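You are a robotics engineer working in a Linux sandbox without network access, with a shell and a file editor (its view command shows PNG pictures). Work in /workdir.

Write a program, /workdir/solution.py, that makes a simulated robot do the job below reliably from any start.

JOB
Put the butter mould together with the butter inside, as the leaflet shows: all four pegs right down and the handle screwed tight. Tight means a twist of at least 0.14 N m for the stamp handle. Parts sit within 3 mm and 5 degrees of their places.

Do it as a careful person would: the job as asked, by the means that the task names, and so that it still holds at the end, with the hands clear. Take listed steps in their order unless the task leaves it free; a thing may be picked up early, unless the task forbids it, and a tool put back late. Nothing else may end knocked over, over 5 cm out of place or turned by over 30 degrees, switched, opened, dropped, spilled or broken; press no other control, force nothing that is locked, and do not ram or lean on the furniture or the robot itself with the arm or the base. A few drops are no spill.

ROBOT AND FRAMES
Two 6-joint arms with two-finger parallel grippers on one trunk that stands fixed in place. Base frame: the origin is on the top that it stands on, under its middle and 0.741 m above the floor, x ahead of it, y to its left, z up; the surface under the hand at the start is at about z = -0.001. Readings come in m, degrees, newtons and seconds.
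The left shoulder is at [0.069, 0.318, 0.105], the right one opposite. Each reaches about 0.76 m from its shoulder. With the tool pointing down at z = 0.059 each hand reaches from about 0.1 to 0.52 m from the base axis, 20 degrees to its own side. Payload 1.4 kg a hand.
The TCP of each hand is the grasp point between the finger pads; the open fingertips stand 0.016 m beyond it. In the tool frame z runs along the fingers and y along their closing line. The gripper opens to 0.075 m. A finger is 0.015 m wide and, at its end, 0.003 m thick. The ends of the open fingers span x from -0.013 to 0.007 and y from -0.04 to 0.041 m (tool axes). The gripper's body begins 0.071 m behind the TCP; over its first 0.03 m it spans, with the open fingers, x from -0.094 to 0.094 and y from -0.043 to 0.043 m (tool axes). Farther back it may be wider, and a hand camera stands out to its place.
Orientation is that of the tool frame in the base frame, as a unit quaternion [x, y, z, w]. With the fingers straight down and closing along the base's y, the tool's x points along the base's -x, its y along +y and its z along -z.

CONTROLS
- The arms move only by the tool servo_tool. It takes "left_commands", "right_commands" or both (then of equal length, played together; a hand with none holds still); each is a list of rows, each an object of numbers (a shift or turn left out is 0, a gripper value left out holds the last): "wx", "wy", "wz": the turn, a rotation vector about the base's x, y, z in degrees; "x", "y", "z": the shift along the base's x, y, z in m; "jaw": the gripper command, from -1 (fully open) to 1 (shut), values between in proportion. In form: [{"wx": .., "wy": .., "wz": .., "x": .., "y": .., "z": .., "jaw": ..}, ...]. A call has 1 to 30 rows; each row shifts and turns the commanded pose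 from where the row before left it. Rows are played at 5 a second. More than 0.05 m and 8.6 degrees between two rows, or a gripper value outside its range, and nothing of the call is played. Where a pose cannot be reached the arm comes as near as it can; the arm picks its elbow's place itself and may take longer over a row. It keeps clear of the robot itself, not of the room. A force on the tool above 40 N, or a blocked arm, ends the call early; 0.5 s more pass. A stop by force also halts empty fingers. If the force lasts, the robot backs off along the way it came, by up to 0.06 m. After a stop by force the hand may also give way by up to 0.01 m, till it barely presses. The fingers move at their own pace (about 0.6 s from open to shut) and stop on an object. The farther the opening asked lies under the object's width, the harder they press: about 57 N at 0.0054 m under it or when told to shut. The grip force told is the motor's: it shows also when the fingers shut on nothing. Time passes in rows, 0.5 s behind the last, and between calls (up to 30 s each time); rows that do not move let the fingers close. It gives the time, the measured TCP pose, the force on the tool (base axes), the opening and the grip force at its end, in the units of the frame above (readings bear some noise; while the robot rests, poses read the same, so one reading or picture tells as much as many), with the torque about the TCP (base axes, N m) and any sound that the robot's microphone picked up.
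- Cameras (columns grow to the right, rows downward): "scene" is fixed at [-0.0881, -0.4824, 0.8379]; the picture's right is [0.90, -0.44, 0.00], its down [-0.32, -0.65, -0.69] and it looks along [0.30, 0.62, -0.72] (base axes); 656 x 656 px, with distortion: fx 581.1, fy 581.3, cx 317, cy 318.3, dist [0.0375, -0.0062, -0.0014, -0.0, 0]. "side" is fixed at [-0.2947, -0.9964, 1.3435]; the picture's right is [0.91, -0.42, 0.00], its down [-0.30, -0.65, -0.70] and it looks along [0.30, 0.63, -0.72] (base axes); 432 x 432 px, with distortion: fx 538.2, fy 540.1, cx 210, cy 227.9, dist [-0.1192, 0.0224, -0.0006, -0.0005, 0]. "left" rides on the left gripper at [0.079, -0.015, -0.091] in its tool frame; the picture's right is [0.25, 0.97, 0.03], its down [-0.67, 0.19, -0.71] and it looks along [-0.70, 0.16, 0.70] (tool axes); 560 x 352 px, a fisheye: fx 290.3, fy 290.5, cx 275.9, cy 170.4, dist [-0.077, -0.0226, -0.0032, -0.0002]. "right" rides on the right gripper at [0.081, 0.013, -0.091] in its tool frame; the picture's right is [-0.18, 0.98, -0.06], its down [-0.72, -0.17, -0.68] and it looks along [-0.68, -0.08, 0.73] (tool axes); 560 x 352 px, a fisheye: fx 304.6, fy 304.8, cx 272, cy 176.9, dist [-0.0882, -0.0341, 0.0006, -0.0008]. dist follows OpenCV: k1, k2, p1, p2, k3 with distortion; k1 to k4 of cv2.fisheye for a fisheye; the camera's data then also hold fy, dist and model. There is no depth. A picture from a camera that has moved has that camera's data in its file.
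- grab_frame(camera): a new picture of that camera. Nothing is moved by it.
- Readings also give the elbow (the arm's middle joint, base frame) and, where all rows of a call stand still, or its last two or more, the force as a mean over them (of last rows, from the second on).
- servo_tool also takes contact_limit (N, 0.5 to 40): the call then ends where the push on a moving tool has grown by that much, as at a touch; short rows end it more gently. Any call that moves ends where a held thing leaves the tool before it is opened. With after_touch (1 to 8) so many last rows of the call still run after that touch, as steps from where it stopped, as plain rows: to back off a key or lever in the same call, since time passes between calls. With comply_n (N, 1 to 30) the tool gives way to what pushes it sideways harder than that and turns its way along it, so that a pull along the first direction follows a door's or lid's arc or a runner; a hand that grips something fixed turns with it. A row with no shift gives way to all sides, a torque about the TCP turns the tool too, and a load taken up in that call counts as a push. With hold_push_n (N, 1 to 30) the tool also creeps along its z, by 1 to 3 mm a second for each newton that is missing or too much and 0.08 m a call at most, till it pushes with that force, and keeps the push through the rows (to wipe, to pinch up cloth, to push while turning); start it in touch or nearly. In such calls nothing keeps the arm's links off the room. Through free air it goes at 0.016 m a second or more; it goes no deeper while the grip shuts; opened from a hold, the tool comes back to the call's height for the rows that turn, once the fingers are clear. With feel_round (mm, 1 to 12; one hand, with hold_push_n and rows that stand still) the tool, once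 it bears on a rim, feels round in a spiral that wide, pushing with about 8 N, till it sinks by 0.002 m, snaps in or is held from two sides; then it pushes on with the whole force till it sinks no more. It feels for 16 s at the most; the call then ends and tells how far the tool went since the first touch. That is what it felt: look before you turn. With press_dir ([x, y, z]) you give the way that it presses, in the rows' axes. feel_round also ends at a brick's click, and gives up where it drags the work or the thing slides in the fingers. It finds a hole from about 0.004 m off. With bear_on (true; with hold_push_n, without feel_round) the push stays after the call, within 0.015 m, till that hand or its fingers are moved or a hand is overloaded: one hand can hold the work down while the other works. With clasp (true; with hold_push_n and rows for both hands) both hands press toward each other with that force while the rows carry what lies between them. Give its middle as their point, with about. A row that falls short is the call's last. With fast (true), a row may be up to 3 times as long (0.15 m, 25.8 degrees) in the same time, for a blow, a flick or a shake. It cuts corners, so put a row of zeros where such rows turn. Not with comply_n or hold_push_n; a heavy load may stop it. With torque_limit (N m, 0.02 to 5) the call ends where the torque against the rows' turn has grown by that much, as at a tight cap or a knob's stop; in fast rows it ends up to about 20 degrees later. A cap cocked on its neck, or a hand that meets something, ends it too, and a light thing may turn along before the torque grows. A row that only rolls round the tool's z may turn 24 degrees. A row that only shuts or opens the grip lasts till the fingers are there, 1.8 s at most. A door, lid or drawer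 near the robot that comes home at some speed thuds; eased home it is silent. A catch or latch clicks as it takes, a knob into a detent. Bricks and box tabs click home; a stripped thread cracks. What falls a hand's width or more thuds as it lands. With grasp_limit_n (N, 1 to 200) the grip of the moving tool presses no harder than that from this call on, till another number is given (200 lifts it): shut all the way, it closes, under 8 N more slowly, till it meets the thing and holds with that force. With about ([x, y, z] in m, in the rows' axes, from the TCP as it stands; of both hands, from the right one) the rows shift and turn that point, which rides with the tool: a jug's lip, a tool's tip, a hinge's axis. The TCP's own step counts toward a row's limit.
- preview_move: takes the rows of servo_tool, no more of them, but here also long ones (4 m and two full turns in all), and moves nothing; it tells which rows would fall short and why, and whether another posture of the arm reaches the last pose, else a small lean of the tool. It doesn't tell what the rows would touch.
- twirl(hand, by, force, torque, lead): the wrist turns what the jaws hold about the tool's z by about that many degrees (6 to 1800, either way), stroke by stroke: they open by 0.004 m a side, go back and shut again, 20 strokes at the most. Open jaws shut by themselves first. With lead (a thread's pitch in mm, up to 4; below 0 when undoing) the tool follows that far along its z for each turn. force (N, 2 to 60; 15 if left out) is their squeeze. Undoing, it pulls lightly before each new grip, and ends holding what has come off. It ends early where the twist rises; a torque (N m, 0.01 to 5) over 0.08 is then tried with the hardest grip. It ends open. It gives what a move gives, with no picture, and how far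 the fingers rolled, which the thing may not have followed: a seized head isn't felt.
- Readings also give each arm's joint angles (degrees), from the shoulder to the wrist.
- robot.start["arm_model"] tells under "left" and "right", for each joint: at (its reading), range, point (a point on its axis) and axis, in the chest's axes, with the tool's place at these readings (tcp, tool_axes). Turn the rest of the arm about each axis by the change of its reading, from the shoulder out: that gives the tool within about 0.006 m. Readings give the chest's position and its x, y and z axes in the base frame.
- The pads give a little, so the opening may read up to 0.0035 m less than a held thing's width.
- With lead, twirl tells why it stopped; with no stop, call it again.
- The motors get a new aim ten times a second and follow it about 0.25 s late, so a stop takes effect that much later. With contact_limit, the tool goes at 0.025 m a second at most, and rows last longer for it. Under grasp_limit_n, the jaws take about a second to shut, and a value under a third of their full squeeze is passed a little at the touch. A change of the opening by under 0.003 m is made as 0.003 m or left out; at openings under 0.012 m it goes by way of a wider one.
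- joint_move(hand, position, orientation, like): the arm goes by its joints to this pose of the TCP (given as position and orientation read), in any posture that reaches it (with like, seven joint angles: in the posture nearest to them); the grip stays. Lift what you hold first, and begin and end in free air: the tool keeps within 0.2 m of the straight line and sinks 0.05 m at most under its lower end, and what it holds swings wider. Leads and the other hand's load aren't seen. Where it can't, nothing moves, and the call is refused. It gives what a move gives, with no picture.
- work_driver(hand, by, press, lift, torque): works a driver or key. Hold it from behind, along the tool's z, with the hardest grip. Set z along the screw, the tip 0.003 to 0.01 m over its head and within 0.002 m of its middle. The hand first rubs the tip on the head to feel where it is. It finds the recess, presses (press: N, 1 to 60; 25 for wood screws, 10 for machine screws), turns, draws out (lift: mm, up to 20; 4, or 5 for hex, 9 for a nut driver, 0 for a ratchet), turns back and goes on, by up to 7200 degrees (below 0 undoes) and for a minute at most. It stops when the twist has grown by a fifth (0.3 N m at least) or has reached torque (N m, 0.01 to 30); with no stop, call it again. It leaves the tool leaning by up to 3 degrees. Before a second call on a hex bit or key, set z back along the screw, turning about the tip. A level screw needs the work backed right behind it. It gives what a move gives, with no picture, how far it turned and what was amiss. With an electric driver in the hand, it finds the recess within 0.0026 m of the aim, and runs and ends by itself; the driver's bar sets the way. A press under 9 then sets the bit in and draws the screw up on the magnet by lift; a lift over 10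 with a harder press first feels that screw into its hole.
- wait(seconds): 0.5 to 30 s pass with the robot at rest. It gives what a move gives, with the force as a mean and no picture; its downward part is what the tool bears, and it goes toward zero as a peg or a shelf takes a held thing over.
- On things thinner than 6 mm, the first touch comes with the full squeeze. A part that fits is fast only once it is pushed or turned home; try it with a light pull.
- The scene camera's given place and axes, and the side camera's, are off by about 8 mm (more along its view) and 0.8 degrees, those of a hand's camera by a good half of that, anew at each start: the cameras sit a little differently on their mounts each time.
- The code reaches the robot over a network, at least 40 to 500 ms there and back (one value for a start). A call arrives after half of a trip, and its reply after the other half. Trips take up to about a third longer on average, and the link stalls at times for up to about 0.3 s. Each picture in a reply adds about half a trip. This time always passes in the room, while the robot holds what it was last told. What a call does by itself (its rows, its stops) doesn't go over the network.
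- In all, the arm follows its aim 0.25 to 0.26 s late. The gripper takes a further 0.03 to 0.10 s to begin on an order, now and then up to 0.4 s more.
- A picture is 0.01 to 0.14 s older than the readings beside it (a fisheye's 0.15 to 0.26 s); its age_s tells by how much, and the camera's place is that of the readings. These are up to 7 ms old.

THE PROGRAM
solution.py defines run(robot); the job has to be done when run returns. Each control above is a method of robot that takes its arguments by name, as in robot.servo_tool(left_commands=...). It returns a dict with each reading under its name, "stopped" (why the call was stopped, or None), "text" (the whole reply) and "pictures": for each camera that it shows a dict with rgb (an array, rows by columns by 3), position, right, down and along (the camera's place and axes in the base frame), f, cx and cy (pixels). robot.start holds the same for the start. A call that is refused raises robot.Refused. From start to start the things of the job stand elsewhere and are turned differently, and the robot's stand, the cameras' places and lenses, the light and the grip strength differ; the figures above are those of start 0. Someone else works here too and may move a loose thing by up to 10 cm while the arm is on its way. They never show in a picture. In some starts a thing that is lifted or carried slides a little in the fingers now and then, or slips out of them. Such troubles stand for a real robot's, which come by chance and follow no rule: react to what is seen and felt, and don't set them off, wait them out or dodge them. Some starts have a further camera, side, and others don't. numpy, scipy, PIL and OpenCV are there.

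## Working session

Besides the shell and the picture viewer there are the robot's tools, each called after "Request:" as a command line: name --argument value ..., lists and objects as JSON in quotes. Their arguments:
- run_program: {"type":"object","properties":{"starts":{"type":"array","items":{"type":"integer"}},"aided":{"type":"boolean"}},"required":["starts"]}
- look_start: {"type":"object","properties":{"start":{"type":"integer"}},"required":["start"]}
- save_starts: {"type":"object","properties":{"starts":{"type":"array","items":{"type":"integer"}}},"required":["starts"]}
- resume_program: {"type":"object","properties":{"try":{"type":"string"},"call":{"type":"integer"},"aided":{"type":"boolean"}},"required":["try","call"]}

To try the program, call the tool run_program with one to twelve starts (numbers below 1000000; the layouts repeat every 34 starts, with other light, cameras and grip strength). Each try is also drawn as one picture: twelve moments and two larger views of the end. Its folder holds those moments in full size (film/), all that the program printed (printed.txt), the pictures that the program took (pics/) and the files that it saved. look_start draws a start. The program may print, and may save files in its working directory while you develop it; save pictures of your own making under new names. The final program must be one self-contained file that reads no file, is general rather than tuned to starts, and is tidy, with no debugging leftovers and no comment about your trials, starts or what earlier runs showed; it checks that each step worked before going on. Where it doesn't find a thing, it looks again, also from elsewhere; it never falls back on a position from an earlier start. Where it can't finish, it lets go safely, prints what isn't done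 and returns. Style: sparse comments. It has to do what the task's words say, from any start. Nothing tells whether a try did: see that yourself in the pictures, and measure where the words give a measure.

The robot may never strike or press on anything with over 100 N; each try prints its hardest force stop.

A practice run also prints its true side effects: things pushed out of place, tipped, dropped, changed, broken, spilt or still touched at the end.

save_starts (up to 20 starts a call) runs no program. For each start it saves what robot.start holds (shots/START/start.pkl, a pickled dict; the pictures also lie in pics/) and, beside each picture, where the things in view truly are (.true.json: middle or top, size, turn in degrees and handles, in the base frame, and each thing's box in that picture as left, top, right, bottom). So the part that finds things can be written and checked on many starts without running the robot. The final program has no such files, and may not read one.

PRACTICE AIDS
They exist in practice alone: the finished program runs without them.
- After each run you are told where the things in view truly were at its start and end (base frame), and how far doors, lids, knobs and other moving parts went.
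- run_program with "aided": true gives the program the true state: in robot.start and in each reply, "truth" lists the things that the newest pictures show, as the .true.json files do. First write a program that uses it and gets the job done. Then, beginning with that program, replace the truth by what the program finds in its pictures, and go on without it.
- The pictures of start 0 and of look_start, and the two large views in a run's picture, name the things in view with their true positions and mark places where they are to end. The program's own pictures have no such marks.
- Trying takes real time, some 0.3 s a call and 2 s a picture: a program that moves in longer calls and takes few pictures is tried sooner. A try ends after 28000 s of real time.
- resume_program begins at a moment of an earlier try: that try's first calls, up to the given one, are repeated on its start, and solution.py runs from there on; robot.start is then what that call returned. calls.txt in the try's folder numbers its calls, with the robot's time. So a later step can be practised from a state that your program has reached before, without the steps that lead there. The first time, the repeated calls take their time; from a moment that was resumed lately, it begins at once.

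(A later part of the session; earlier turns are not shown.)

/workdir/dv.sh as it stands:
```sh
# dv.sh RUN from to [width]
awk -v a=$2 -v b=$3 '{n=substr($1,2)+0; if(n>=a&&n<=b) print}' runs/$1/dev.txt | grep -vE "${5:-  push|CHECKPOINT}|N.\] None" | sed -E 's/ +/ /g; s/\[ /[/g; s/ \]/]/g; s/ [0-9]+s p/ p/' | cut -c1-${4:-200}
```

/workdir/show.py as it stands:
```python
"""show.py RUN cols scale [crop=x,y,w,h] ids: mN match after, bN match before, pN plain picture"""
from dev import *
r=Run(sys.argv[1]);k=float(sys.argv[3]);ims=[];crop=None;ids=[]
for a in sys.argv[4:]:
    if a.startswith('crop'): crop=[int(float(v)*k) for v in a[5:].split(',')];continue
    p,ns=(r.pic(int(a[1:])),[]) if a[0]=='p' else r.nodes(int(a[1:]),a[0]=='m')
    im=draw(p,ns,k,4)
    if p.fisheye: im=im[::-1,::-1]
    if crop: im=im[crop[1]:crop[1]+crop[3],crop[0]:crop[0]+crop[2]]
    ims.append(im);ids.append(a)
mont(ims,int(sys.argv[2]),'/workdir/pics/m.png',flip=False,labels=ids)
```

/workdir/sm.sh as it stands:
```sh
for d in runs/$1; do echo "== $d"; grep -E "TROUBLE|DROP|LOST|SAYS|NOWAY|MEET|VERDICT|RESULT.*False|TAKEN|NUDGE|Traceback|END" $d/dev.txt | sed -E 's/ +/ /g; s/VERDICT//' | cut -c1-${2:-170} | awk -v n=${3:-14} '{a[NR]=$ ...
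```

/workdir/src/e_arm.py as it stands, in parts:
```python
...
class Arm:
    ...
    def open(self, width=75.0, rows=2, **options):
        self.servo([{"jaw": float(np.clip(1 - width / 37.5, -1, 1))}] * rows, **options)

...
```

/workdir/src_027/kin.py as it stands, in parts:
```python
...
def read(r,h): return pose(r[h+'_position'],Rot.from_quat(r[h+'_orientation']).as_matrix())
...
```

```bash
cd /workdir && sh sm.sh '028_start26' 200 24; grep -E "PLAN|pecked|gripped" runs/028_start26/dev.txt | sed -E 's/ +/ /g; s/\[ /[/g' | cut -c1-180 | head -20
```

```text
== runs/028_start26
[108 320s p36 m178] DROP long side [356.7 390.1 71.8]
[109 326s p36 m178] SAYS servo_tool ['heard: thud'] None
[109 326s p36 m178] LOST long side
[110 328s p36 m178] TROUBLE the arm does not reach there
[141 424s p44 m382] slide? long side 0.42 -> 0.66 [-2.1 0.4 -1.6 -0.4 6.7 0.5] TAKEN
[248 558s p60 m398] TROUBLE the long side does not go into its place
[362 701s p76 m414] TROUBLE the long side does not go into its place
[386 731s p81 m419] RESULT long side False 0.82/119 [ 0.3 0.5 2.4 -0.6 0.9 -0.2] 
[390 743s p82 m420] RESULT long side False 0.85/109 [ 1.6 2.5 0.5 1.9 0.4 -0.3] 
[403 771s p86 m442] slide? long side 0.37 -> 0.65 [ 17.9 -1.2 -15.3 -1.2 -20.7 1.1] TAKEN
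[407 778s p88 m480] slide? long side 0.56 -> 0.81 [-5.9 -0.9 -5.5 -0.6 9.5 -0.5] TAKEN
[512 910s p102 m494] TROUBLE the long side does not go into its place
[609 1032s p118 m510] TROUBLE the long side does not go into its place
[721 1173s p134 m526] TROUBLE the long side does not go into its place
[760 1224s p141 m533] RESULT long side False 0.85/76 [ 4.9 -0.6 6.3 -0.4 -1.6 0. ] true [-1.9 36.6 52. ] t0 err [-6. 0.3 -6.3]
[762 1229s p142 m543] RESULT long side False 0.63/131 [-5.5 -0.7 10.5 1.3 2.4 -0.1] true [-1.9 36.6 52. ] t0 err [ 2.2 1.4 -10.5]
[764 1231s p143 m553] RESULT long side False 0.71/133 [-5.9 -0.8 10. 1.6 2.4 -0. ] true [-1.9 36.6 52. ] t0 err [ 2.6 1.6 -9.9]
[877 1376s p161 m571] TROUBLE the long side does not go into its place
[877 1376s p161 m571] Traceback (most recent call last):
[885 1396s p162 m571]  side 265.2/53, side 1.3/180, piece 190.0/60, piece 219.1/60, peg 154.8/0, peg 189.5/0, peg 228.3/0, peg 269.3/0, block 266.6/76, stamp 240.8/34, handle 203.8/85
[885 1396s p162 m571] END cpu 111
[100 304s p34 m176] PLAN long side left tilt -0 cost 1.3 direct
[107 317s p36 m178] gripped 13.5 57.1 [-0.8 0.2 -1.7 0.1 -0.3 0.2]
[115 353s p38 m358] PLAN long side left tilt -0 cost 130.5 None
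[123 377s p40 m360] gripped 63.2 56.5 [0.2 0.2 0.7 0.6 -0. 0. ]
[135 410s p43 m363] gripped 13.5 56.5 [-0.4 0.6 0.3 -0.2 -0.3 0.1]
[158 445s p48 m386] pecked [-1.3 0.6 10.6 -0.2 0.1 0.1] [-1.4 0.7 0. ] [0.5, -2.2, 1.9] true [-0.7 -36.3 54. ] t178 err [0.5 -0.4 -8.6]
[171 461s p50 m388] pecked [-0.5 0.6 10.5 0.1 -0. 0.1] [-1.5 0.3 0. ] [1.1, 0.5, 5.3] true [0.3 -36.5 54. ] t178 err [0.8 -0.3 -8.5]
[186 480s p52 m390] pecked [1.4 0.7 10.2 0.1 -0.7 0.3] [-0.9 0.8 0. ] [2.5, 2.4, 4.3] true [2.3 -36.8 54. ] t178 err [1.3 -0.7 -8.2]
[201 499s p54 m392] pecked [0.5 0.6 10.6 0.2 0.2 0.1] [-1.2 1.8 0. ] [2.7, 2.5, 4.9] true [1.3 -36.7 54. ] t178 err [0.7 -0.4 -8.6]
[217 519s p56 m394] pecked [0. 0.4 10.4 -0.2 -0.3 0.3] [-1.1 1.5 0. ] [3.0, 2.4, 5.0] true [1.3 -36.7 54. ] t178 err [1.4 -0.5 -8.4]
[232 538s p58 m396] pecked [0.3 0.8 10.7 0.7 -0.3 0.3] [-1.5 2.4 0. ] [1.0, 1.1, 5.2] true [1.1 -37.6 54. ] t177 err [1. -1.3 -8.7]
[247 556s p60 m398] pecked [-0.2 0.8 11.1 0.4 0.4 0.1] [-1.6 1.8 0. ] [1.8, -0.1, 7.8] true [1.1 -37.6 54. ] t177 err [1.1 -1.5 -9.1]
[267 580s p64 m402] pecked [1.8 0.8 10.9 -0.4 -0.7 0.4] [-0.8 2.2 0. ] [1.9, 1.4, 5.4] true [2.3 -36.8 54. ] t178 err [0.8 -1.1 -8.9]
[283 600s p66 m404] pecked [-0.2 0.6 10.3 0.2 -0.6 0.2] [-2.1 1.9 0. ] [-1.1, -0.4, 0.2] true [0.3 -36.5 54. ] t178 err [0.9 -0.2 -8.2]
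[299 621s p68 m406] pecked [0.2 0.5 10.2 0.2 -0.3 0.2] [-1.7 1.9 0. ] [0.4, 1.3, 1.9] true [0.3 -36.5 54. ] t178 err [0.3 -0.2 -8.2]
[315 642s p70 m408] pecked [0.5 0.4 9.5 0.2 -0.3 0.1] [-2.1 1.6 0. ] [1.9, 0.5, 2.8] true [1.3 -36.7 54. ] t178 err [1. -0.3 -7.5]
[331 662s p72 m410] pecked [0.3 0.6 10.3 0.2 -0.3 0.2] [-1.7 2. 0. ] [1.3, -0.4, 2.2] true [1.3 -36.7 54. ] t178 err [1.1 -0.5 -8.3]
[347 682s p74 m412] pecked [-0.7 0.5 9.3 0.6 1. -0.1] [-2. 1.7 0. ] [2.5, -0.1, 5.1] true [0.1 -37.5 54. ] t177 err [0.3 -0.9 -7.3]
[361 699s p76 m414] pecked [0.8 0.5 9.2 0.3 0. 0.1] [-0.7 1.9 0. ] [0.7, -1.5, 3.2] true [1.3 -36.7 54. ] t178 err [0.5 -0.3 -7.2]
[380 722s p80 m418] pecked [1.1 0.8 8. 0.3 0.1 0.1] [-0.8 2.2 0. ] [3.2, 2.8, 2.4] true [1.3 -36.7 54. ] t178 err [0.1 -0.6 -6. ]
```

```bash
cd /workdir && sh dv.sh 028_start26 105 160 200 "  push|CHECKPOINT"; sh dv.sh 028_start26 756 766 200;  python3 show.py 028_start26 3 0.9 m361 m363 m364 m383 m386 m553
```

```text
[107 p36 m178] gripped 13.5 57.1 [-0.8 0.2 -1.7 0.1 -0.3 0.2]
[108 p36 m178] DROP long side [356.7 390.1 71.8]
[109 p36 m178] SAYS servo_tool ['heard: thud'] None
[109 p36 m178] LOST long side
[110 p36 m178] TROUBLE the arm does not reach there
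[112 p37 m237] recover long side 0.85 1 [256.1 132.5 37.2] 90 err [-5.1 -0.5 -5.2]
[115 p38 m358] recover long side 0.97 2 [256.4 131. 32.7] 90 err [-5.4 1. -0.7]
[115 p38 m358] PLAN long side left tilt -0 cost 130.5 None
[117 p39 m359] look 0.90 slack [0.1 -0.2 -0. 0. 0. -0.] | long side 0.90/105 [0.7 0.2 -3.4 0. 0.3 -0.1]
[117 p39 m359] part 0.90/105 err [-1.9 1. -0.8]
[119 p40 m360] look 0.91 slack [-0.4 -0.1 -0.1 0. -0. 0.1] | long side 0.91/123 [-0.2 0.3 -0.1 0.3 -0.2 -0.5]
[119 p40 m360] part 0.91/123 err [-1.9 1.4 -0.9]
[123 p40 m360] gripped 63.2 56.5 [0.2 0.2 0.7 0.6 -0. 0.]
[127 p41 m361] look 0.00 slack [0. 0. 0. 0. 0. 0.] | long side 0.91/118 [0.5 2. 0. 0.2 -0.1 0.8]
[129 p42 m362] look 0.71 slack [0.3 0.2 -0.4 -0. 0. -0.] | long side 0.71/120 [7. 0.4 -1.5 0.8 -1.5 -0.2]
[129 p42 m362] part 0.71/120 err [-1.4 5. -4.1]
[131 p43 m363] look 0.72 slack [1.8 0. -1.4 0. 0.1 -0.] | long side 0.72/126 [1.9 0.5 -1.1 0.8 0.1 -0.1]
[131 p43 m363] part 0.72/126 err [-0. 6.6 -5.]
[135 p43 m363] gripped 13.5 56.5 [-0.4 0.6 0.3 -0.2 -0.3 0.1]
[141 p44 m364] look 0.86 slack [-0. -0. -0.4 0.3 -0.1 -0.1] | board 0.86/219 [-0.7 -0.3 0. -0. -0. 0.1] | long side 0.42/114 [-2.4 1.7 -1.3 0.9 4.9 -1.3]
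[141 p44 m382] slide? long side 0.42 -> 0.66 [-2.1 0.4 -1.6 -0.4 6.7 0.5] TAKEN
[143 p45 m383] look 0.81 slack [-0.3 -0. -0.8 0.4 -0.3 -0.1] | board 0.81/200 [0.5 0. 0. -0. -0. -0.2] | long side 0.75/106 [7.2 -1.4 1.6 -1.8 -6.8 1.1]
[145 p46 m384] look 0.81 slack [0.4 0.6 -0.4 0.1 0.4 -0.] | board 0.81/210 [-0.5 0.6 0. -0. 0. -0.1] | long side 0.77/109 [0.9 0.1 1.5 -0.2 -1.3 0.2]
[147 p47 m385] look 0.82 slack [-0.1 -0.1 0.4 -0.2 -0.2 0.] | board 0.82/216 [0.2 -0.1 -0. 0. -0. 0.1] | long side 0.77/106 [-0.5 -0. -0.7 -0. 0.7 -0.]
[147 p47 m385] settled [-1.7 0.5 15.6 0.2 -0. 0.1] true [-0.7 -36.3 59.] t178 err [1. -0.1 -8.6]
[155 p47 m385] settled [-1. 0.3 15.7 0.1 -0.2 -0.] [0. 0. 0.]
[158 p48 m386] look 0.75 slack [0.2 -0.2 0.7 -0.2 -0. 0.1] | board 0.75/236 [-0. -0.1 -0. 0. -0. -0.1] | long side 0.80/108 [0. -0.1 -0.4 0. 0.1 -0.1]
[158 p48 m386] pecked [-1.3 0.6 10.6 -0.2 0.1 0.1] [-1.4 0.7 0.] [0.5, -2.2, 1.9] true [-0.7 -36.3 54.] t178 err [0.5 -0.4 -8.6]
[760 p141 m533] look 0.92 slack [-0.3 -0.1 -0.5 -0.1 -0. 0.] | board 0.91/115 [-1.3 0.9 0. -0. -0. 0.1] | long side 0.85/76 [5.4 -2. -3.6 -0.4 -1.6 0.]
[760 p141 m533] RESULT long side False 0.85/76 [4.9 -0.6 6.3 -0.4 -1.6 0.] true [-1.9 36.6 52.] t0 err [-6. 0.3 -6.3]
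[762 p142 m534] look 0.81 slack [0.4 0.1 -0.5 -0.2 0. -0.] | board 0.94/191 [-0.3 -3.5 -0. 0. 0. -0.2] | long side 0.63/131 [-10.3 -0.1 4.5 1.7 4. -0.2]
[762 p142 m543] slide? long side 0.63 -> 0.69 [3.8 0.2 -10. -1.2 -2.3 -0.1] 
[762 p142 m543] RESULT long side False 0.63/131 [-5.5 -0.7 10.5 1.3 2.4 -0.1] true [-1.9 36.6 52.] t0 err [2.2 1.4 -10.5]
[764 p143 m544] look 0.85 slack [0.2 -0.2 -0.8 -0.2 -0.1 -0.1] | board 0.95/195 [2.6 1.2 0. 0. 0. 0.1] | long side 0.71/133 [-0.4 -0.1 -0.6 0.2 -0. 0.1]
[764 p143 m553] slide? long side 0.71 -> 0.70 [3.6 0.1 -9.4 -1.5 -2.1 -0.3] 
[764 p143 m553] RESULT long side False 0.71/133 [-5.9 -0.8 10. 1.6 2.4 -0.] true [-1.9 36.6 52.] t0 err [2.6 1.6 -9.9]
[764 p143 m553] PLAN long side left tilt -0 cost 1.1 direct
[766 p144 m554] look 0.83 slack [-0.1 -0.1 -0.8 -0.2 -0.3 0.] | board 0.86/188 [-1.5 1. 0. -0. 0. 0.1]
[766 p144 m554] part 0.73/108 err [-2.6 -1.7 -9.9]
```

View /workdir/pics/m.png

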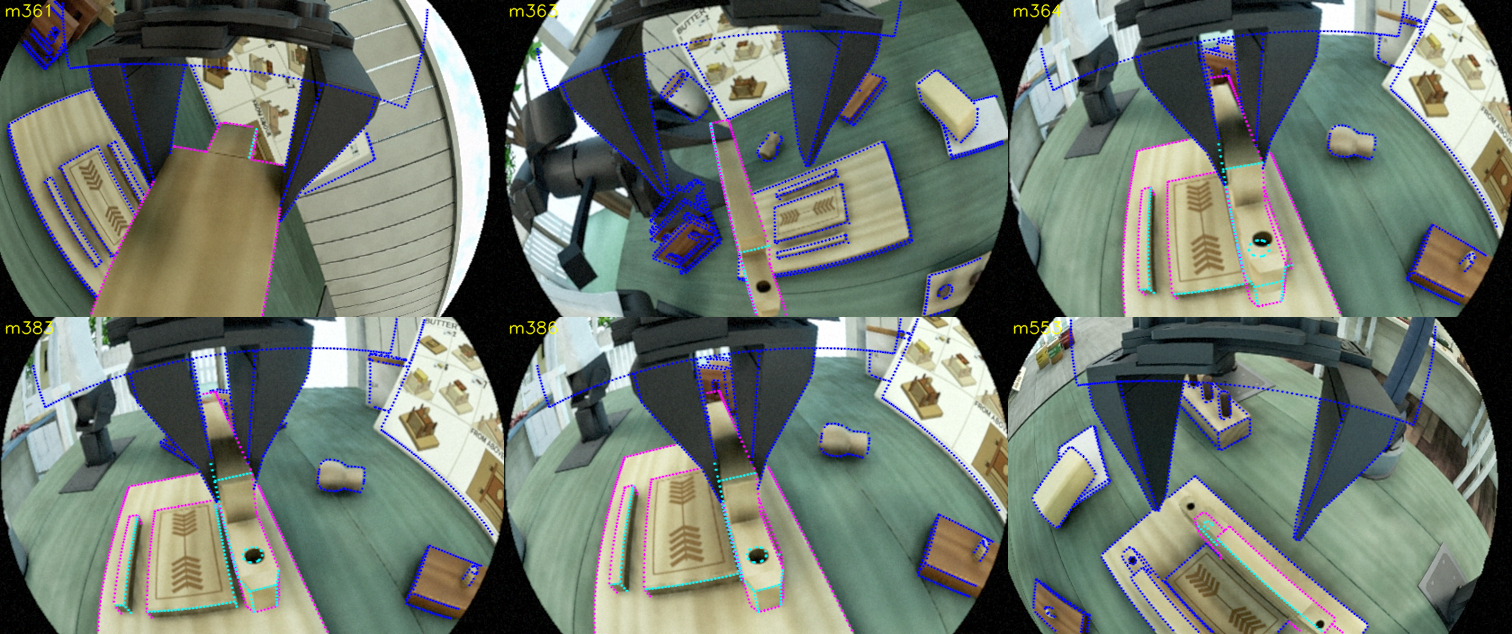

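```bash
cd /workdir && sh dv.sh 028_start26 386 425 200 "  push|CHECKPOINT"; python3 show.py 028_start26 3 0.9 m423 m424 m443 m462 m481 m482; cat src/c_fit.py
```

```text
[386 p81 m419] look 0.84 slack [-0.1 -0.1 -0.2 -0.2 0.1 0.1] | board 0.83/265 [0.3 -0.9 -0. 0. 0. 0.1] | long side 0.82/119 [-0.9 -0.3 2.4 -0.6 0.9 -0.2]
[386 p81 m419] RESULT long side False 0.82/119 [0.3 0.5 2.4 -0.6 0.9 -0.2] 
[390 p82 m420] look 0.89 slack [0.1 0. -0.2 -0.4 0.3 -0.3] | board 0.89/251 [0.5 -0.2 0. 0. -0. 0.2] | long side 0.85/109 [1.4 2.1 -1.8 2.5 -0.5 -0.1]
[390 p82 m420] RESULT long side False 0.85/109 [1.6 2.5 0.5 1.9 0.4 -0.3] 
[392 p83 m421] look 0.91 slack [0.1 -0.1 -0.8 0.1 -0. 0.] | board 0.96/212 [0.7 -1. 0. -0. 0. 0.] | long side 0.78/111 [0.4 -3.7 -0.4 -2.6 -1.1 0.3]
[392 p83 m421] RESULT long side True 0.78/111 [2. -1.2 -0. -0.7 -0.6 -0.] 
[392 p83 m421] PLAN long side left tilt -0 cost 1.2 direct
[394 p84 m422] look 0.83 slack [-0. -0.1 -0.7 -0.4 0.5 0.] | rack 0.73/240 [-0. -1.1 0. 0. 0. -0.]
[394 p84 m422] part 0.91/87 
[396 p85 m423] look 0.82 slack [-0.5 -0.7 0.6 0. 0.1 -0.1] | rack 0.71/253 [0.5 -0.7 -0. 0. 0. 0.3]
[396 p85 m423] part 0.90/114 
[399 p85 m423] gripped 13.3 56.9 [-0.4 0.1 -0.4 -0.2 -0.5 0.2]
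[403 p86 m424] look 0.90 slack [0. -0.1 -1. 0.2 -0.2 0.] | board 0.93/134 [0.1 1.3 0. 0. 0. 0.] | long side 0.37/97 [-2.9 1.8 1. 1.5 2.3 1.]
[403 p86 m442] slide? long side 0.37 -> 0.65 [17.9 -1.2 -15.3 -1.2 -20.7 1.1] TAKEN
[405 p87 m443] look 0.92 slack [-0.4 -0. -1.1 0. -0.3 -0.] | board 0.92/112 [-0.8 0.6 0. 0. 0. -0.] | long side 0.56/98 [-1.2 -0.1 -0.3 -0.8 -0.4 0.]
[405 p87 m461] slide? long side 0.56 -> 0.76 [-9.2 -0.4 -4.6 -0.6 14.5 -1.] 
[407 p88 m462] look 0.93 slack [1.1 -0.5 1.3 0.1 0.2 -0.] | board 0.91/129 [0.6 0.5 -0. -0. -0. -0.1] | long side 0.56/98 [5.4 0.8 -2.1 0.7 -3.2 0.8]
[407 p88 m480] slide? long side 0.56 -> 0.81 [-5.9 -0.9 -5.5 -0.6 9.5 -0.5] TAKEN
[411 p89 m481] look 0.91 slack [-0.1 -0.2 -0.9 -0.2 0.1 0.1] | board 0.92/143 [0.1 0.1 0. -0. -0. -0.1] | long side 0.80/96 [-0.6 -0.2 -0.3 -0.1 0.4 -0.2]
[411 p89 m481] settled [-4.4 1. 14.5 0.7 1.7 0.6] true [-2.3 36.8 61.] t9 err [1.2 -0.5 -5.4]
[419 p89 m481] settled [-3.5 1. 15.1 0.7 1.5 0.6] [0. 0. 0.]
[421 p90 m482] look 0.94 slack [0.1 0. 0.3 -0.1 -0. 0.] | board 0.92/143 [-0. -0. -0. -0. 0. -0.] | long side 0.81/94 [1.3 0. -0.3 0.1 0. -0.]
[421 p90 m482] pecked [-2.8 1. 13.9 0.6 1.5 0.6] [-4.1 0.8 0.] [-1.2, 0.3, 7.6] true [-2.3 36.8 60.] t9 err [-0.4 -0.5 -5.9]


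# ---------------------------------------------------------------- fitting shapes to pictures

class Node:
    """A frame in a tree that hangs from the camera. A fit may move it within its spread, or by a covariance."""

    def __init__(self, parent, T, shape=None, spread=None, margin=0.0, traced=True):
        self.parent, self.T, self.prior = parent, T.copy(), T.copy()
        self.shape, self.margin, self.traced = shape, margin, traced
        self.scatter = np.diag(np.repeat(spread, 6 // len(spread)) ** 2 + 1e-6) if np.ndim(spread) == 1 else spread
        self.support, self.count, self.hits = 0, 0, np.zeros((0, 3))

    def chain(self):
        return (self.parent.chain() if self.parent else []) + [self]

    def seen(self):
        return self.parent.seen() @ self.T if self.parent else self.T


def unhidden(points, nodes, owner):
    free = np.ones(len(points), bool)
    for other in nodes:
        if other.shape and other is not owner and free.any():
            back = inv(other.seen())
            free[free] = ~other.shape.hides(back[:3, 3], apply(back, points[free]), other.margin - 0.1)
    return free


def trace(picture, node, nodes, step=4.0):
    """The visible edge points of a node in the camera's axes."""
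    T = node.seen()
    points, normals, outline, edge = node.shape.edges(inv(T)[:3, 3], step / picture.f)
    points, normals = apply(T, points), normals @ T[:3, :3].T
    keep = picture.project(points)[1]
    keep[keep] = unhidden(points[keep] - 0.6 * unit(points[keep]), nodes, node)
    return points[keep], normals[keep], outline[keep], edge[keep]


def find_edges(picture, points, normals, reach, count=4):
    """The strongest steps in colour across each edge point: offsets in pixels, and weights."""
    rays = unit(points)
    pitch = 0.5 if reach < 6 else 1.0
    across = np.arange(-reach - 2, reach + 2.1, pitch)
    lines = rays[:, None] + across[:, None] * normals[:, None] / picture.f
    along = np.cross(rays, normals)[:, None] * 1.5 / picture.f
    (before, _), (level, inside), (after, _) = [picture.sample(picture.smooth, lines + k * along) for k in (-1, 0, 1)]
    level = (before + level + after) / 3
    slope = norm(np.gradient(level, pitch, axis=1))
    a, b, c = slope[:, :-2], slope[:, 1:-1], slope[:, 2:]
    peak = (b > a) & (b >= c) & inside[:, :-2] & inside[:, 2:]
    place = across[1:-1] + pitch * 0.5 * (a - c) / np.minimum(a - 2 * b + c, -1e-6) * peak
    contrast = ((slope - norm(after - before) / 3).clip(0) / (level.mean(-1) + 30))[:, 1:-1] * peak
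    weight = contrast ** 2 / (contrast ** 2 + 0.06 ** 2) * (0.6 + contrast.clip(0, 0.4))
    best = np.argsort(-weight, 1)[:, :count]
    return np.take_along_axis(place, best, 1), np.take_along_axis(weight, best, 1)


def fit(picture, nodes, reaches=(10, 5, 3), step=4.0):
    """Moves the nodes until their edges lie on the picture's. Each node is left with its share of edges found."""
    free = [n for n in nodes if n.scatter is not None]
    traced = [n for n in nodes if n.shape and n.traced]
    stiffness = block_diag(*[np.linalg.inv(n.scatter) for n in free])
    for reach in reaches:
        parts = [trace(picture, n, nodes, step) for n in traced]
        owner = np.concatenate([np.full(len(p[0]), i) for i, p in enumerate(parts)])
        points, normals, outline, edge = [np.concatenate(a) for a in zip(*parts)]
        if len(points) < 5:
            return
        places, weights = find_edges(picture, points, normals, reach)
        weights *= np.where(outline, 1, 0.6)[:, None]
        pull = normals * (picture.f / norm(points))[:, None]
        J = np.zeros((len(points), 6 * len(free)))
        for k, node in enumerate(free):
            rows = np.isin(owner, [i for i, n in enumerate(traced) if node in n.chain()])
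            T = node.seen()
            J[rows, 6 * k:6 * k + 3] = pull[rows] @ T[:3, :3]
            J[rows, 6 * k + 3:6 * k + 6] = np.cross(points[rows] - T[:3, 3], pull[rows]) @ T[:3, :3] * RAD
        home = np.concatenate([offset(n.T, n.prior) for n in free])
        d = np.zeros(len(home))
        for width in np.geomspace(reach / 2, max(reach / 6, 0.7), 8):
            miss = places - (J @ d)[:, None]
            share = weights * np.exp(-0.5 * (miss / width) ** 2)
            share /= share.sum(1, keepdims=True) + 0.15
            trust = share.sum(1) / (1 + width ** 2)
            aim = (share * places).sum(1) / (share.sum(1) + 1e-9)
            H = J.T @ (J * trust[:, None]) + stiffness
            d = np.linalg.solve(H, J.T @ (trust * aim) + stiffness @ home)
        scatter = np.linalg.inv(H)
        for k, node in enumerate(free):
            node.T = node.T @ twist(d[6 * k:6 * k + 6])
            node.scatter = scatter[6 * k:6 * k + 6, 6 * k:6 * k + 6]
    found = (weights * (np.abs(miss) < 1.3)).max(1) > 0.2
    for i, node in enumerate(traced):
        rows = (owner == i) & outline
        node.count, node.hits = int(rows.sum()), points[rows & found]
        node.support = len(node.hits) / (node.count + 1)
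        rows = owner == i  #DEV
        node.dbg = (points[rows], normals[rows], edge[rows], aim[rows], share.sum(1)[rows], (J @ d)[rows], found[rows])  #DEV
```

View /workdir/pics/m.png

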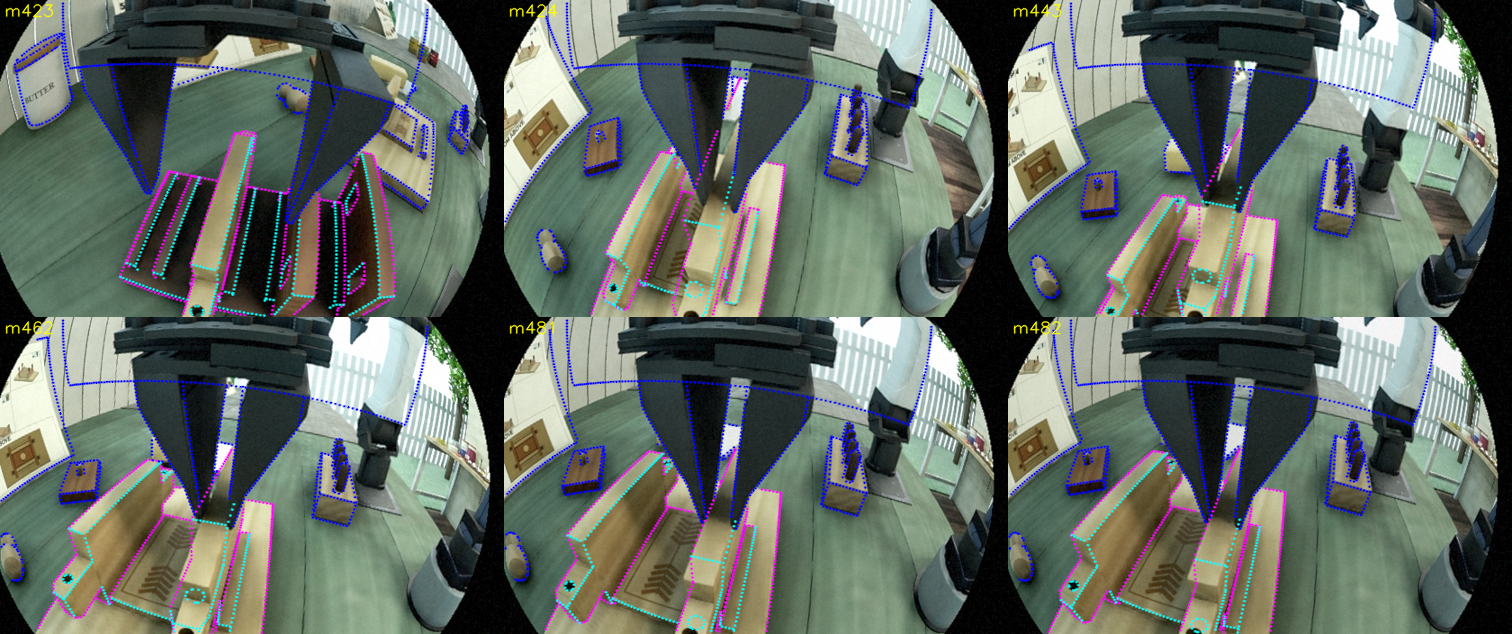

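```bash
cd /workdir && head -c 600 x10.py; echo ....; head -c 500 x11.py; echo ....; head -c 500 x12.py; echo; cat > t65.py <<'E'
import glob,re,numpy as np
for d in sorted(glob.glob('runs/01[4-9]_*')+glob.glob('runs/02*')):
    try: L=open(d+'/dev.txt').read().split('\n')
    except: continue
    kind=None;n=0
    for i,l in enumerate(L):
        m=re.search(r'PLAN (.*?) (left|right) tilt (\S+) cost (\S+) (\S+)',l)
        if m: kind=m.group(1);n=0;fl=[];how=m.group(5)
        if 'gripped' in l: fl=[];n=0;looks=0
        if kind and '] look' in l and '| board' in l and not fl:
            m=re.search(r'\| '+kind+r' (\S+)/',l)
            if m: fl.append(m.group(1))
        if kind and 'TAKEN' in l: fl.append(re.sub(' +',' ',l[l.index('->')-5:-6]))
        if kind and ('settled' in l or 'felt' in l) and 'err' in l and n==0 and fl:
            n=1
            e=np.array([float(x) for x in re.search(r'err \[([^\]]*)\]',l).group(1).split()]);t=int(re.search(r' t(\d+)',l).group(1))
            if len(fl)>1 or float(fl[0])<0.5 or np.abs(e).max()>4.5 or 4<t<176: print(d[5:],l.split()[0][1:],kind,how[:4],*fl,'t',t,e)
E
python3 t65.py | cut -c1-190
```

```text
def experiment(robot):
    job = Job(robot)
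    job.survey()
    butter = next(t for t in job.things if t.kind == "butter")

    def soft(arm, width):
        arm.line(arm.world() @ pose(PAD, rot(X * 3)) @ pose(-PAD))
        plans = [("1full", [(1, 0, 2), (3, 0, 2), (5, 0, 2)], 14), ("2b", [(2, 49.3, 2), (5, 0, 2)], 14), ("2full", [(2, 0, 2), (5, 0, 2)], 14),
                 ("3.5b", [(3.5, 49.3, 2)], 14), ("5b", [(5, 49.3, 4)], 14), ("5full", [(5, 0, 2)], 6), ("ramp", [(f, 0, 2) for f in (1, 3, 5, 6, 7, 8, 9, 10, 11, 12, 13, 14, 16, 18, 20, 5)], 1)]
        for name, stages, n in plans:
 ....


def experiment(robot):
    job = Job(robot)
    job.survey()
    butter = next(t for t in job.things if t.kind == "butter")

    def true():
        u = next(u for u in robot.grab_frame(camera=arm.hand)["truth"] if u["name"] == "butter block")
        return apply(inv(arm.world()), np.array(u["centre"]) * 1000 - Z * D.z), u["tilt"]

    def soft(arm, width):
        home = arm.world()
        for target in (49.3, 49.8, 50.3, 50.8, 51.3):
            arm.open(target + 12, 1)
            arm.ope....


def experiment(robot):
    job = Job(robot)
    job.survey()
    butter = next(t for t in job.things if t.kind == "butter")

    def soft(arm, width):
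        home = arm.world()
        for name, stages, rolls in (("S1", (56.6, 53.4, 50.2), (0, 3, -3, 5, -5, 8, -8)), ("S2", (55.8, 52.6, 49.4), (0, 3, -3, 5, -5, 8, -8)), ("D", (50.2,), (0, 3, -3, 8, -8))):
            for roll in rolls:
                arm.open(66)
                arm.line(home @ pose(PAD, rot(X * roll)) @ pose(-PAD))
         
014_start12 156 end piece dire 0.86 t 1 [-5.9  0.2  2.5]
014_start12 300 peg dire 0.88 t 0 [3.5 1.1 5.4]
014_start12 327 peg dire 0.82 t 0 [2.2 0.9 4.6]
014_start2 170 end piece dire 0.88 t 1 [-6.6  2.2  0.8]
014_start2 227 end piece dire 0.90 t 0 [6.  3.4 2.9]
014_start2 296 peg dire 0.77 t 0 [-0.1 -1.5  4.6]
014_start2 330 peg dire 0.78 t 1 [0.1 0.  5.5]
014_start2 438 stamp dire 0.91 t 0 [1.1 2.4 4.7]
014_start23 135 long side dire 0.86 t 0 [0.3 1.1 4.6]
014_start23 299 peg dire 0.80 t 1 [-0.4 -0.1  7.8]
014_start23 335 peg dire 0.91 t 1 [1.5 0.9 5.4]
014_start23 394 stamp dire 0.91 t 1 [-0.3 -1.7  5.1]
014_start23 420 handle dire 0.69 t 1 [ 1.4 -3.   5.6]
014_start27 168 end piece dire 0.88 t 1 [-1.2  2.8  6. ]
014_start27 209 end piece dire 0.85 t 1 [ 3.7  0.8 15.5]
014_start27 540 butter dire 0.54 t 2 [-2.1  4.5  5.3]
014_start9 304 peg dire 0.76 t 1 [-1.8  0.3  5.1]
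014_start9 386 peg dire 0.71 t 1 [-1.3  1.2 19. ]
014_start9 436 butter dire 0.85 t 2 [ 1.5 -1.7  8.5]
015_start10 230 end piece dire 0.80 t 2 [-0.4 -0.6 -5.5]
015_start10 576 stamp dire 0.77 t 5 [ 0.7 -0.6 -3. ]
015_start5 125 long side dire 0.84 t 1 [-5.6 -0.  -2.1]
015_start8 466 stamp dire 0.84 t 27 [-3.5  2.2 -1.1]
015_start8 780 handle dire 0.80 t 1 [-4.8 -1.6  0.9]
016_start16 356 end piece dire 0.89 t 1 [ 1.  -1.2 -5.7]
016_start20 394 peg dire 0.77 t 33 [0.3 0.3 2.4]
018_start20 370 peg dire 0.55 t 33 [-13.1  -1.3   5.8]
018_start24 332 peg dire 0.64 t 15 [3.8 8.3 1.8]
018_start33 231 end piece dire 0.81 t 1 [-1.6  6.2  0.3]
019_start1 584 handle dire 0.62 t 3 [ 6.3 -1.3 -2.1]
019_start17 119 long side dire 0.54 0.54 -> 0.83 [ 5. -0.2 1.6 -0.3 -1.8 -0.4] t 1 [-1.6  0.1 -1.4]
019_start26 319 peg dire 0.86 0.57 -> 0.77 [-0.8 -0.8 -3.7 -0.4 -2.4 0. ] t 1 [1.8 0.7 2.4]
019_start8 307 peg dire 0.82 0.54 -> 0.75 [-10.9 -0.6 -4.7 -0.4 13.1 0.1] t 1 [4.5 0.9 5.4]
022_start31 171 end piece dire 0.90 t 2 [-0.5  0.9 -4.7]
022_start31 843 butter dire 0.39 0.39 -> 0.68 [ 5.9 -1.1 -8.9 -0. -23.3 0.2] t 18 [ 10.1   4.8 -15. ]
024_start28 259 end piece dire 0.92 t 180 [ 0.3 -4.7 -5.1]
024_start28 392 end piece dire 0.26 0.57 -> 0.91 [ 1.4 0.2 -4.9 0.6 -5.1 0.1] 0.50 -> 0.92 [ 6.3 1.1 -4.3 1.2 -12.5 0.4] t 173 [-3.3 -0.7 -4.3]
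024_start5 145 long side dire 0.88 t 0 [-6.4  0.4  0.2]
025_start10 180 long side dire 0.33 0.33 -> 0.78 [-5.1 -0.1 1.5 -0.2 -3.5 0.5] t 1 [ 0.9 -1.  -0.3]
025_start10 626 handle dire 0.29 0.32 -> 0.58 [-14.5 -0.4 6.5 0.7 28.1 -0.3] t 145 [-7.   0.1 14.3]
025_start13 268 end piece dire 0.89 t 1 [ 1.7  0.9 -5.1]
025_start13 472 butter dire 0.55 0.55 -> 0.80 [-6. -0.5 -7.9 0.2 13. -1.3] t 4 [0.1 0.  0.4]
025_start2 201 long side dire 0.35 0.35 -> 0.89 [ 0.5 0.9 -5.8 0.4 -4.9 -0.2] t 76 [ 7.9 22.5 -5.5]
027_start17 318 end piece None 0.86 t 179 [-1.1  7.4  2. ]
027_start24 166 long side None 0.46 0.46 -> 0.68 [-0.5 0.4 3.8 0.6 -1.8 -0.3] t 1 [ 2.4  0.2 -0.6]
028_start21 162 long side dire 0.47 t 3 [-19.5  -0.7  -3.3]
028_start25 755 handle dire 0.70 t 5 [-3.4  2.8  0.4]
028_start26 147 long side None 0.42 0.42 -> 0.66 [-2.1 0.4 -1.6 -0.4 6.7 0.5] t 178 [ 1.  -0.1 -8.6]
028_start26 411 long side dire 0.37 0.37 -> 0.65 [ 17.9 -1.2 -15.3 -1.2 -20.7 1.1] 0.56 -> 0.81 [-5.9 -0.9 -5.5 -0.6 9.5 -0.5] t 9 [ 1.2 -0.5 -5.4]
028_start26 779 long side dire 0.80 t 4 [ 0.4 -1.3 -7.3]
028_start29 219 long side dire 0.58 t 177 [-11.1  -0.7  -9.4]
```

```bash
cd /workdir && cat dev.py | cut -c1-220; cat show.py | cut -c1-200; grep -c "does not go into" runs/0{18,19,22,24,25,26,27,28}*/dev.txt | grep -v ":0"; grep -n "def edges" -A32 src/a_geom.py
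```

```text
import pickle,sys,os,glob,json
exec(open('/workdir/src/a_geom.py').read())
from mont import mont
np.set_printoptions(precision=2,suppress=True,linewidth=170)
def rays(pic,uv):
    K=np.array([[pic.scale[0],0,pic.middle[0]],[0,pic.scale[1],pic.middle[1]],[0,0,1]])
    uv=np.asarray(uv,float).reshape(-1,1,2)
    p=(cv2.fisheye.undistortPoints(uv,K,pic.dist) if pic.fisheye else cv2.undistortPoints(uv,K,pic.dist))[:,0]
    return unit(np.c_[p,np.ones(len(p))])
def rectify(pic,T,xr,yr,res):
    "T: plane pose in camera"
    xs=np.arange(xr[0],xr[1],res);ys=np.arange(yr[1],yr[0],-res)
    G=np.stack([*np.meshgrid(xs,ys),np.zeros((len(ys),len(xs)))],-1)
    uv,ok=pic.project(apply(T,G))
    return cv2.remap(pic.rgb,uv.astype(np.float32),None,cv2.INTER_CUBIC)
def ticks(im,xr,yr,res,step=5):
    im=im.copy()
    for x in range(int(np.ceil(xr[0]/step))*step,int(xr[1]),step):
        for y in range(int(np.ceil(yr[0]/step))*step,int(yr[1]),step):
            u,v=int(round((x-xr[0])/res)),int(round((yr[1]-y)/res))
            cv2.circle(im,(u,v),1,(0,255,255) if x%(2*step)==0 and y%(2*step)==0 else (0,90,255),-1)
            if x%(2*step)==0: cv2.putText(im,str(x),(u-8,10),0,.35,(255,255,255))
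            if y%(2*step)==0: cv2.putText(im,str(y),(0,v+4),0,.35,(255,255,255))
    return im
def readT(r,h): return pose(np.array(r[h+'_position'])*1000,Rotation.from_quat(r[h+'_orientation']).as_matrix())
exec(open('/workdir/src/c_fit.py').read())
def draw(pic,nodes,scale=2,step=3):
    im=cv2.resize(pic.rgb,None,fx=scale,fy=scale,interpolation=cv2.INTER_CUBIC)
    for n in nodes:
        if n.shape:
            P,_,o,_=trace(pic,n,nodes,step)
            for (u,v),k in zip(pic.project(P)[0],o):
                cv2.circle(im,(int(((u+.5)*scale-.5)*16),int(((v+.5)*scale-.5)*16)),10,(0,0,255) if not n.traced else (255,0,255) if k else (0,255,255),-1,cv2.LINE_AA,4)
    return im
def load(run): return pickle.load(open(f'runs/{run}/log.pkl','rb'))[0]
def tpose(e,name,i=0):
    t=[t for t in e['truth'] if t['name']==name][i]
    return flat(t['centre'][0]*1000,t['centre'][1]*1000,t['foot_top_z'][0]*1000,t['yaw'])
import scipy.sparse as sp, scipy.sparse.linalg as spl
_S=Shape.__init__
def _init(self,solids,marks=()):
    _S(self,solids,marks);self.allp=np.vstack([self.points,*marks])
Shape.__init__=_init
def pfit(scenes,build,par,sig,reaches=(5,3,3,3),verbose=True):
    """scenes: (picture,nodes); node.name selects the shape from build(par). Shared Node objects share poses. 'bias' px: shift of edges toward the dark side"""
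    par0=dict(par);keys=[k for k in par if sig.get(k,3)>0]
    free=[]
    for _,ns in scenes:
        free+=[n for n in ns if n.spread is not None and not any(n is m for m in free)]
    col={id(n):len(keys)+1+6*i for i,n in enumerate(free)};N=len(keys)+1+6*len(free)
    for reach in reaches:
        S=build(par);dS={}
        for k in keys:
            S2=build({**par,k:par[k]+.01})
            for nm in S: dS.setdefault(nm,[]).append((S2[nm].allp-S[nm].allp)/.01)
        dS={k:np.array(v) for k,v in dS.items()}
        idx={nm:norm(S[nm].ends[:,:,None]-S[nm].allp).argmin(-1) for nm in S}
        Js=[];PL=[];W=[]
        for pic,ns in scenes:
            for n in ns:
                if getattr(n,'name',None) in S: n.shape=S[n.name]
            for n in ns:
                if not(n.shape and n.traced): continue
                P,Nn,o,e=trace(pic,n,ns)
                if len(P)<2: continue
                pl,w=find_edges(pic,P,Nn,reach);pull=Nn*(pic.f/norm(P))[:,None]
                J=np.zeros((len(P),N),np.float32)
                v=pic.sample(pic.smooth,unit(P)[:,None]+np.array([-2,2.])[:,None]*Nn[:,None]/pic.f)[0].mean(-1)
                J[:,len(keys)]=(v[:,0]-v[:,1])/(v[:,0]+v[:,1]+10)
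                for a in n.chain():
                    if a.spread is not None:
                        T=a.seen();c=col[id(a)];J[:,c:c+3]=pull@T[:3,:3];J[:,c+3:c+6]=np.cross(P-T[:3,3],pull)@T[:3,:3]*RAD
                if getattr(n,'name',None) in S and keys:
                    T=n.seen();Pl=apply(inv(T),P);a,b=n.shape.ends[e,0],n.shape.ends[e,1];t=(norm(Pl-a)/norm(b-a))[:,None]
                    ii=idx[n.name][e];D=dS[n.name][:,ii[:,0]]*(1-t)+dS[n.name][:,ii[:,1]]*t
                    J[:,:len(keys)]=np.einsum('kni,ni->nk',D,pull@T[:3,:3])
                Js.append(sp.csr_matrix(J));PL.append(pl);W.append(w*np.where(o,1,.6)[:,None])
        J=sp.vstack(Js).astype(float);PL=np.vstack(PL);W=np.vstack(W)
        st=np.r_[[sig.get(k,3) for k in keys],sig.get('bias',1),np.concatenate([n.spread for n in free])]**-2.
        home=np.r_[[par0[k]-par[k] for k in keys],0,np.concatenate([offset(n.T,n.prior) for n in free])]
        d=np.zeros(N)
        for width in np.geomspace(reach/2,max(reach/6,.6),6):
            miss=PL-(J@d)[:,None];sh=W*np.exp(-.5*(miss/width)**2);sh/=sh.sum(1,keepdims=True)+.15
            tr=sh.sum(1)/(1+width**2);aim=(sh*PL).sum(1)/(sh.sum(1)+1e-9)
            H=(J.T@J.multiply(tr[:,None])).toarray()+np.diag(st);d=np.linalg.solve(H,J.T@(tr*aim)+st*home)
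        for i,k in enumerate(keys): par[k]+=d[i]
        for n in free: n.T=n.T@twist(d[col[id(n)]:col[id(n)]+6])
        if verbose: print('reach',reach,'n',len(aim),'share %.2f rms %.2f bias %.2f'%(sh.sum(1).mean(),np.sqrt((tr*(aim-J@d)**2).sum()/tr.sum()),d[len(keys)]))
    err=np.sqrt(np.diag(np.linalg.inv(H)))
    if verbose: print(', '.join(f'{k}={par[k]:.2f}({err[i]:.2f})' for i,k in enumerate(keys)))
    return par
def named(name,*a,**k):
    n=Node(*a,**k);n.name=name;return n
exec(open('/workdir/src/b_shapes.py').read())
BOARD=SHAPES["board"]
def gripper0(tool,w,traced=False):
    return [Node(tool,pose(),PALM,traced=False)]+[Node(tool,pose(Y*s*w/2),FINGERS[s],traced=traced,margin=0 if traced else 1.5) for s in(-1,1)]
def mount(L,h):
    E=[e for e in L if e['tag']=='jaw' and e['cam']==h]
    A=[inv(Picture(e['pic']).pose)@readT(e['r'],h) for e in L if e['cam']==h]
    T=A[0]@twist(np.median([offset(A[0],a) for a in A],0))
    t=Node(None,T,spread=(4,.25));sc=[(Picture(e['pic']),[t]+gripper0(t,e['r'][h+'_width']*1000,True)) for e in E]
    fit(*sc[-1],reaches=(30,20,10,5));pfit(sc,lambda p:{},{},{'bias':.01},verbose=False)
    return T,t.T
exec(open('/workdir/src/d_kin.py').read())
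def canon(j,h):
    m=1 if h=='left' else -1
    return np.array([-m*j[0],j[1],j[3]-90,j[4]-90,m*(j[5]-90),m*j[6]])
NAMES={'mould board':'board','slotted holder':'rack','butter block':'butter','butter stamp':'stamp','stamp handle':'handle','butter tile':'tile','stoneware jar':'jar'}
def shot(s): return pickle.load(open(f'/workdir/shots/{s}/start.pkl','rb'))
from lay import truth
def true_things(tr):
    out=[]
    for t in tr:
        n=NAMES.get(t['name'],t['name'])
        if n not in SHAPES: continue
        T=flat(t['centre'][0]*1000,t['centre'][1]*1000,t['foot_top_z'][0]*1000,t['yaw'])
        if n=='handle' and t['tilt']>45: T=flat(*np.array(t['centre'])*1000,t['yaw'])@turn(X*85)@pose(-Z*25.5)
        out.append((n,T,t['tilt']))
    return out
for f in ('e_arm','g_scene','h_search'): exec(open(f'/workdir/src/{f}.py').read())
class Fake:
    def __init__(s,start): s.start=start
class Run:
    def __init__(s,name):
        s.dir=glob.glob(f'/workdir/runs/{name}')[0];s.__dict__.update(pickle.load(open(s.dir+'/log.pkl','rb')))
    def pic(s,i):
        d=s.pics[i];return Picture(dict(d,rgb=cv2.imdecode(d['rgb'],1)))
    def nodes(s,k,after=True):
        m=s.matches[k];tool=Node(None,inv(m['mount']));w=Node(Node(tool,m['slack'] if after else pose()),inv(m['tool']));ns=[]
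        for kind,p,T0,T1,tr,sp,su,ct in m['things']: ns.append(named(kind,None,T1 if after else T0,SHAPES[kind],traced=tr))
        for n,t in zip(ns,m['things']): n.parent=w if t[1]==-1 else tool if t[1]==-2 else ns[t[1]]
        return s.pic(m['pic']),ns+(gripper(tool,m['width']) if m['width'] is not None else [])
def log(*a): pass
def error(*a): return ""
for f in sorted(glob.glob('/workdir/src/[i-y]_*.py')): exec(open(f).read())
def replay_views(r,s,n=10):
    sc=Lookout(Fake(shot(s)));views=[]
    for i in range(n):
        d=dict(r.pics[i],rgb=cv2.imdecode(r.pics[i]['rgb'],1))
        for a,(read,way,w,q) in zip(sc.arms,d['arms']): a.read,a.way,a.width=read,way,w;a.motors=a.angles(read)
        views.append(View(d,sc.arms,next((a for a in sc.arms if a.hand==d['camera']),None)))
    return sc,views
def sub(f,a,b):
    f=glob.glob(f'/workdir/src/{f}_*.py')[0];s=open(f).read();assert s.count(a)==1,(f,a,s.count(a));open(f,'w').write(s.replace(a,b))
class FakeView:
    def __init__(s,r,k):
        m=r.matches[k];s.picture=r.pic(m['pic']);s.arm=Arm.__new__(Arm);s.arm.mount=m['mount'];s.slack=pose();s.T=m['tool'];s.width=m['width'];s.paints=None;s.postures=[]
        s.arm.world=lambda:s.slack@s.T
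    def mount(s): return s.arm.mount
    def unslacked(s): return s.T
    def eye(s): return s.slack@s.T@s.arm.mount
def rebuild(r,k):
    "view, things (at their fitted poses, with their priors), spreads"
    m=r.matches[k];v=FakeView(r,k);ts=[Thing(t[0],t[2]) for t in m['things']];sp={}
    for t,d in zip(ts,m['things']):
        t.parent=None if d[1]==-1 else v.arm if d[1]==-2 else ts[d[1]]
        if t.parent: t.T=d[3]
        if d[4]: sp[t]=d[5]
    return v,ts,sp
def board_truth(r,p,board):
    b=next(u for u in r.pics[p]['truth'] if u['name']=='mould board')
    yaw=b['yaw']+180*round((heading(board.T[:,0])-b['yaw'])/180)
    return flat(b['centre'][0]*1000,b['centre'][1]*1000,b['foot_top_z'][0]*1000,yaw)
def job_at(r,call):
    "a Job as at the last checkpoint before a call"
    s=int(r.dir.split('start')[-1]);job=Job(Fake(shot(s%34)));S=r.states[max(c for c in r.states if c<=call)]
    for a,d in zip(job.arms,S["arms"]): vars(a).update(d);a.note(a.reply)
    job.tuned=[a for a in job.arms if a.hand in S["tuned"]];job.things=[Thing(k,T) for k,T,*_ in S["things"]]
    for t,(_,_,p,more) in zip(job.things,S["things"]):
        vars(t).update(more);t.parent=None if p==-1 else job.arms[HANDS.index(p)] if p in HANDS else job.things[p]
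        if p in HANDS: t.parent.held=t
    job.board=next(t for t in job.things if t.kind=="board");return job
"""show.py RUN cols scale [crop=x,y,w,h] ids: mN match after, bN match before, pN plain picture"""
from dev import *
r=Run(sys.argv[1]);k=float(sys.argv[3]);ims=[];crop=None;ids=[]
for a in sys.argv[4:]:
    if a.startswith('crop'): crop=[int(float(v)*k) for v in a[5:].split(',')];continue
    p,ns=(r.pic(int(a[1:])),[]) if a[0]=='p' else r.nodes(int(a[1:]),a[0]=='m')
    im=draw(p,ns,k,4)
    if p.fisheye: im=im[::-1,::-1]
    if crop: im=im[crop[1]:crop[1]+crop[3],crop[0]:crop[0]+crop[2]]
    ims.append(im);ids.append(a)
mont(ims,int(sys.argv[2]),'/workdir/pics/m.png',flip=False,labels=ids)
runs/018_start1/dev.txt:5
runs/018_start20/dev.txt:5
runs/018_start22/dev.txt:1
runs/019_start4/dev.txt:2
runs/022_start19/dev.txt:6
runs/024_start28/dev.txt:1
runs/028_start26/dev.txt:8
runs/028_start29/dev.txt:1
161:    def edges(self, eye, step):
162-        """Points on the edges seen from eye, step radians apart: place, normal, whether on an outline."""
163-        a, b = self.ends[:, 0], self.ends[:, 1]
164-        front = np.einsum("eki,ei->ek", self.sides, eye - a) > 0
165-        outline = front[:, 0] != front[:, 1]
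166-        span = norm(unit(a - eye) - unit(b - eye)) * (outline | front[:, 0] & self.sharp)
167-        total = np.cumsum(span)
168-        at = np.arange(step / 2, total[-1], step)
169-        e = np.searchsorted(total, at)
170-        points = b[e] + (a - b)[e] * ((total[e] - at) / span[e])[:, None]
171-        u, v = self.sides[e, 0], self.sides[e, 1]
172-        normals = unit(np.cross(points - eye, (b - a)[e]))
173-        normals *= np.where((normals * (u + v)).sum(1) < 0, -1, 1)[:, None]
174-        past = unit(u - v) * 0.3
175-        seam = np.minimum(self.distance(points + past), self.distance(points - past)) < -0.01
176-        keep = ~seam & ~self.hides(eye, points, -0.05)
177-        return points[keep], normals[keep], outline[e][keep], e[keep]
178-
179-
180-class Picture:
181-    def __init__(self, data):
182-        self.rgb = np.asarray(data["rgb"], np.uint8)
183-        axes = Rotation.from_matrix(np.c_[data["right"], data["down"], data["along"]]).as_matrix()
184-        self.pose = pose(np.asarray(data["position"]) * 1000, axes)
185-        self.f = data["f"]
186-        self.scale = np.array([data["f"], data.get("fy", data["f"])])
187-        self.middle = np.array([data["cx"], data["cy"]])
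188-        self.dist = np.asarray(data.get("dist", np.zeros(5)), float)
189-        self.fisheye = data.get("model") == "fisheye"
190-        self.smooth = cv2.GaussianBlur(self.rgb.astype(np.float32), (0, 0), 0.6)
191-
192-    def project(self, points):
193-        """Pixels of points in the camera's axes, and which of them lie in the picture."""grep: runs/026*/dev.txt: No such file or directory
```

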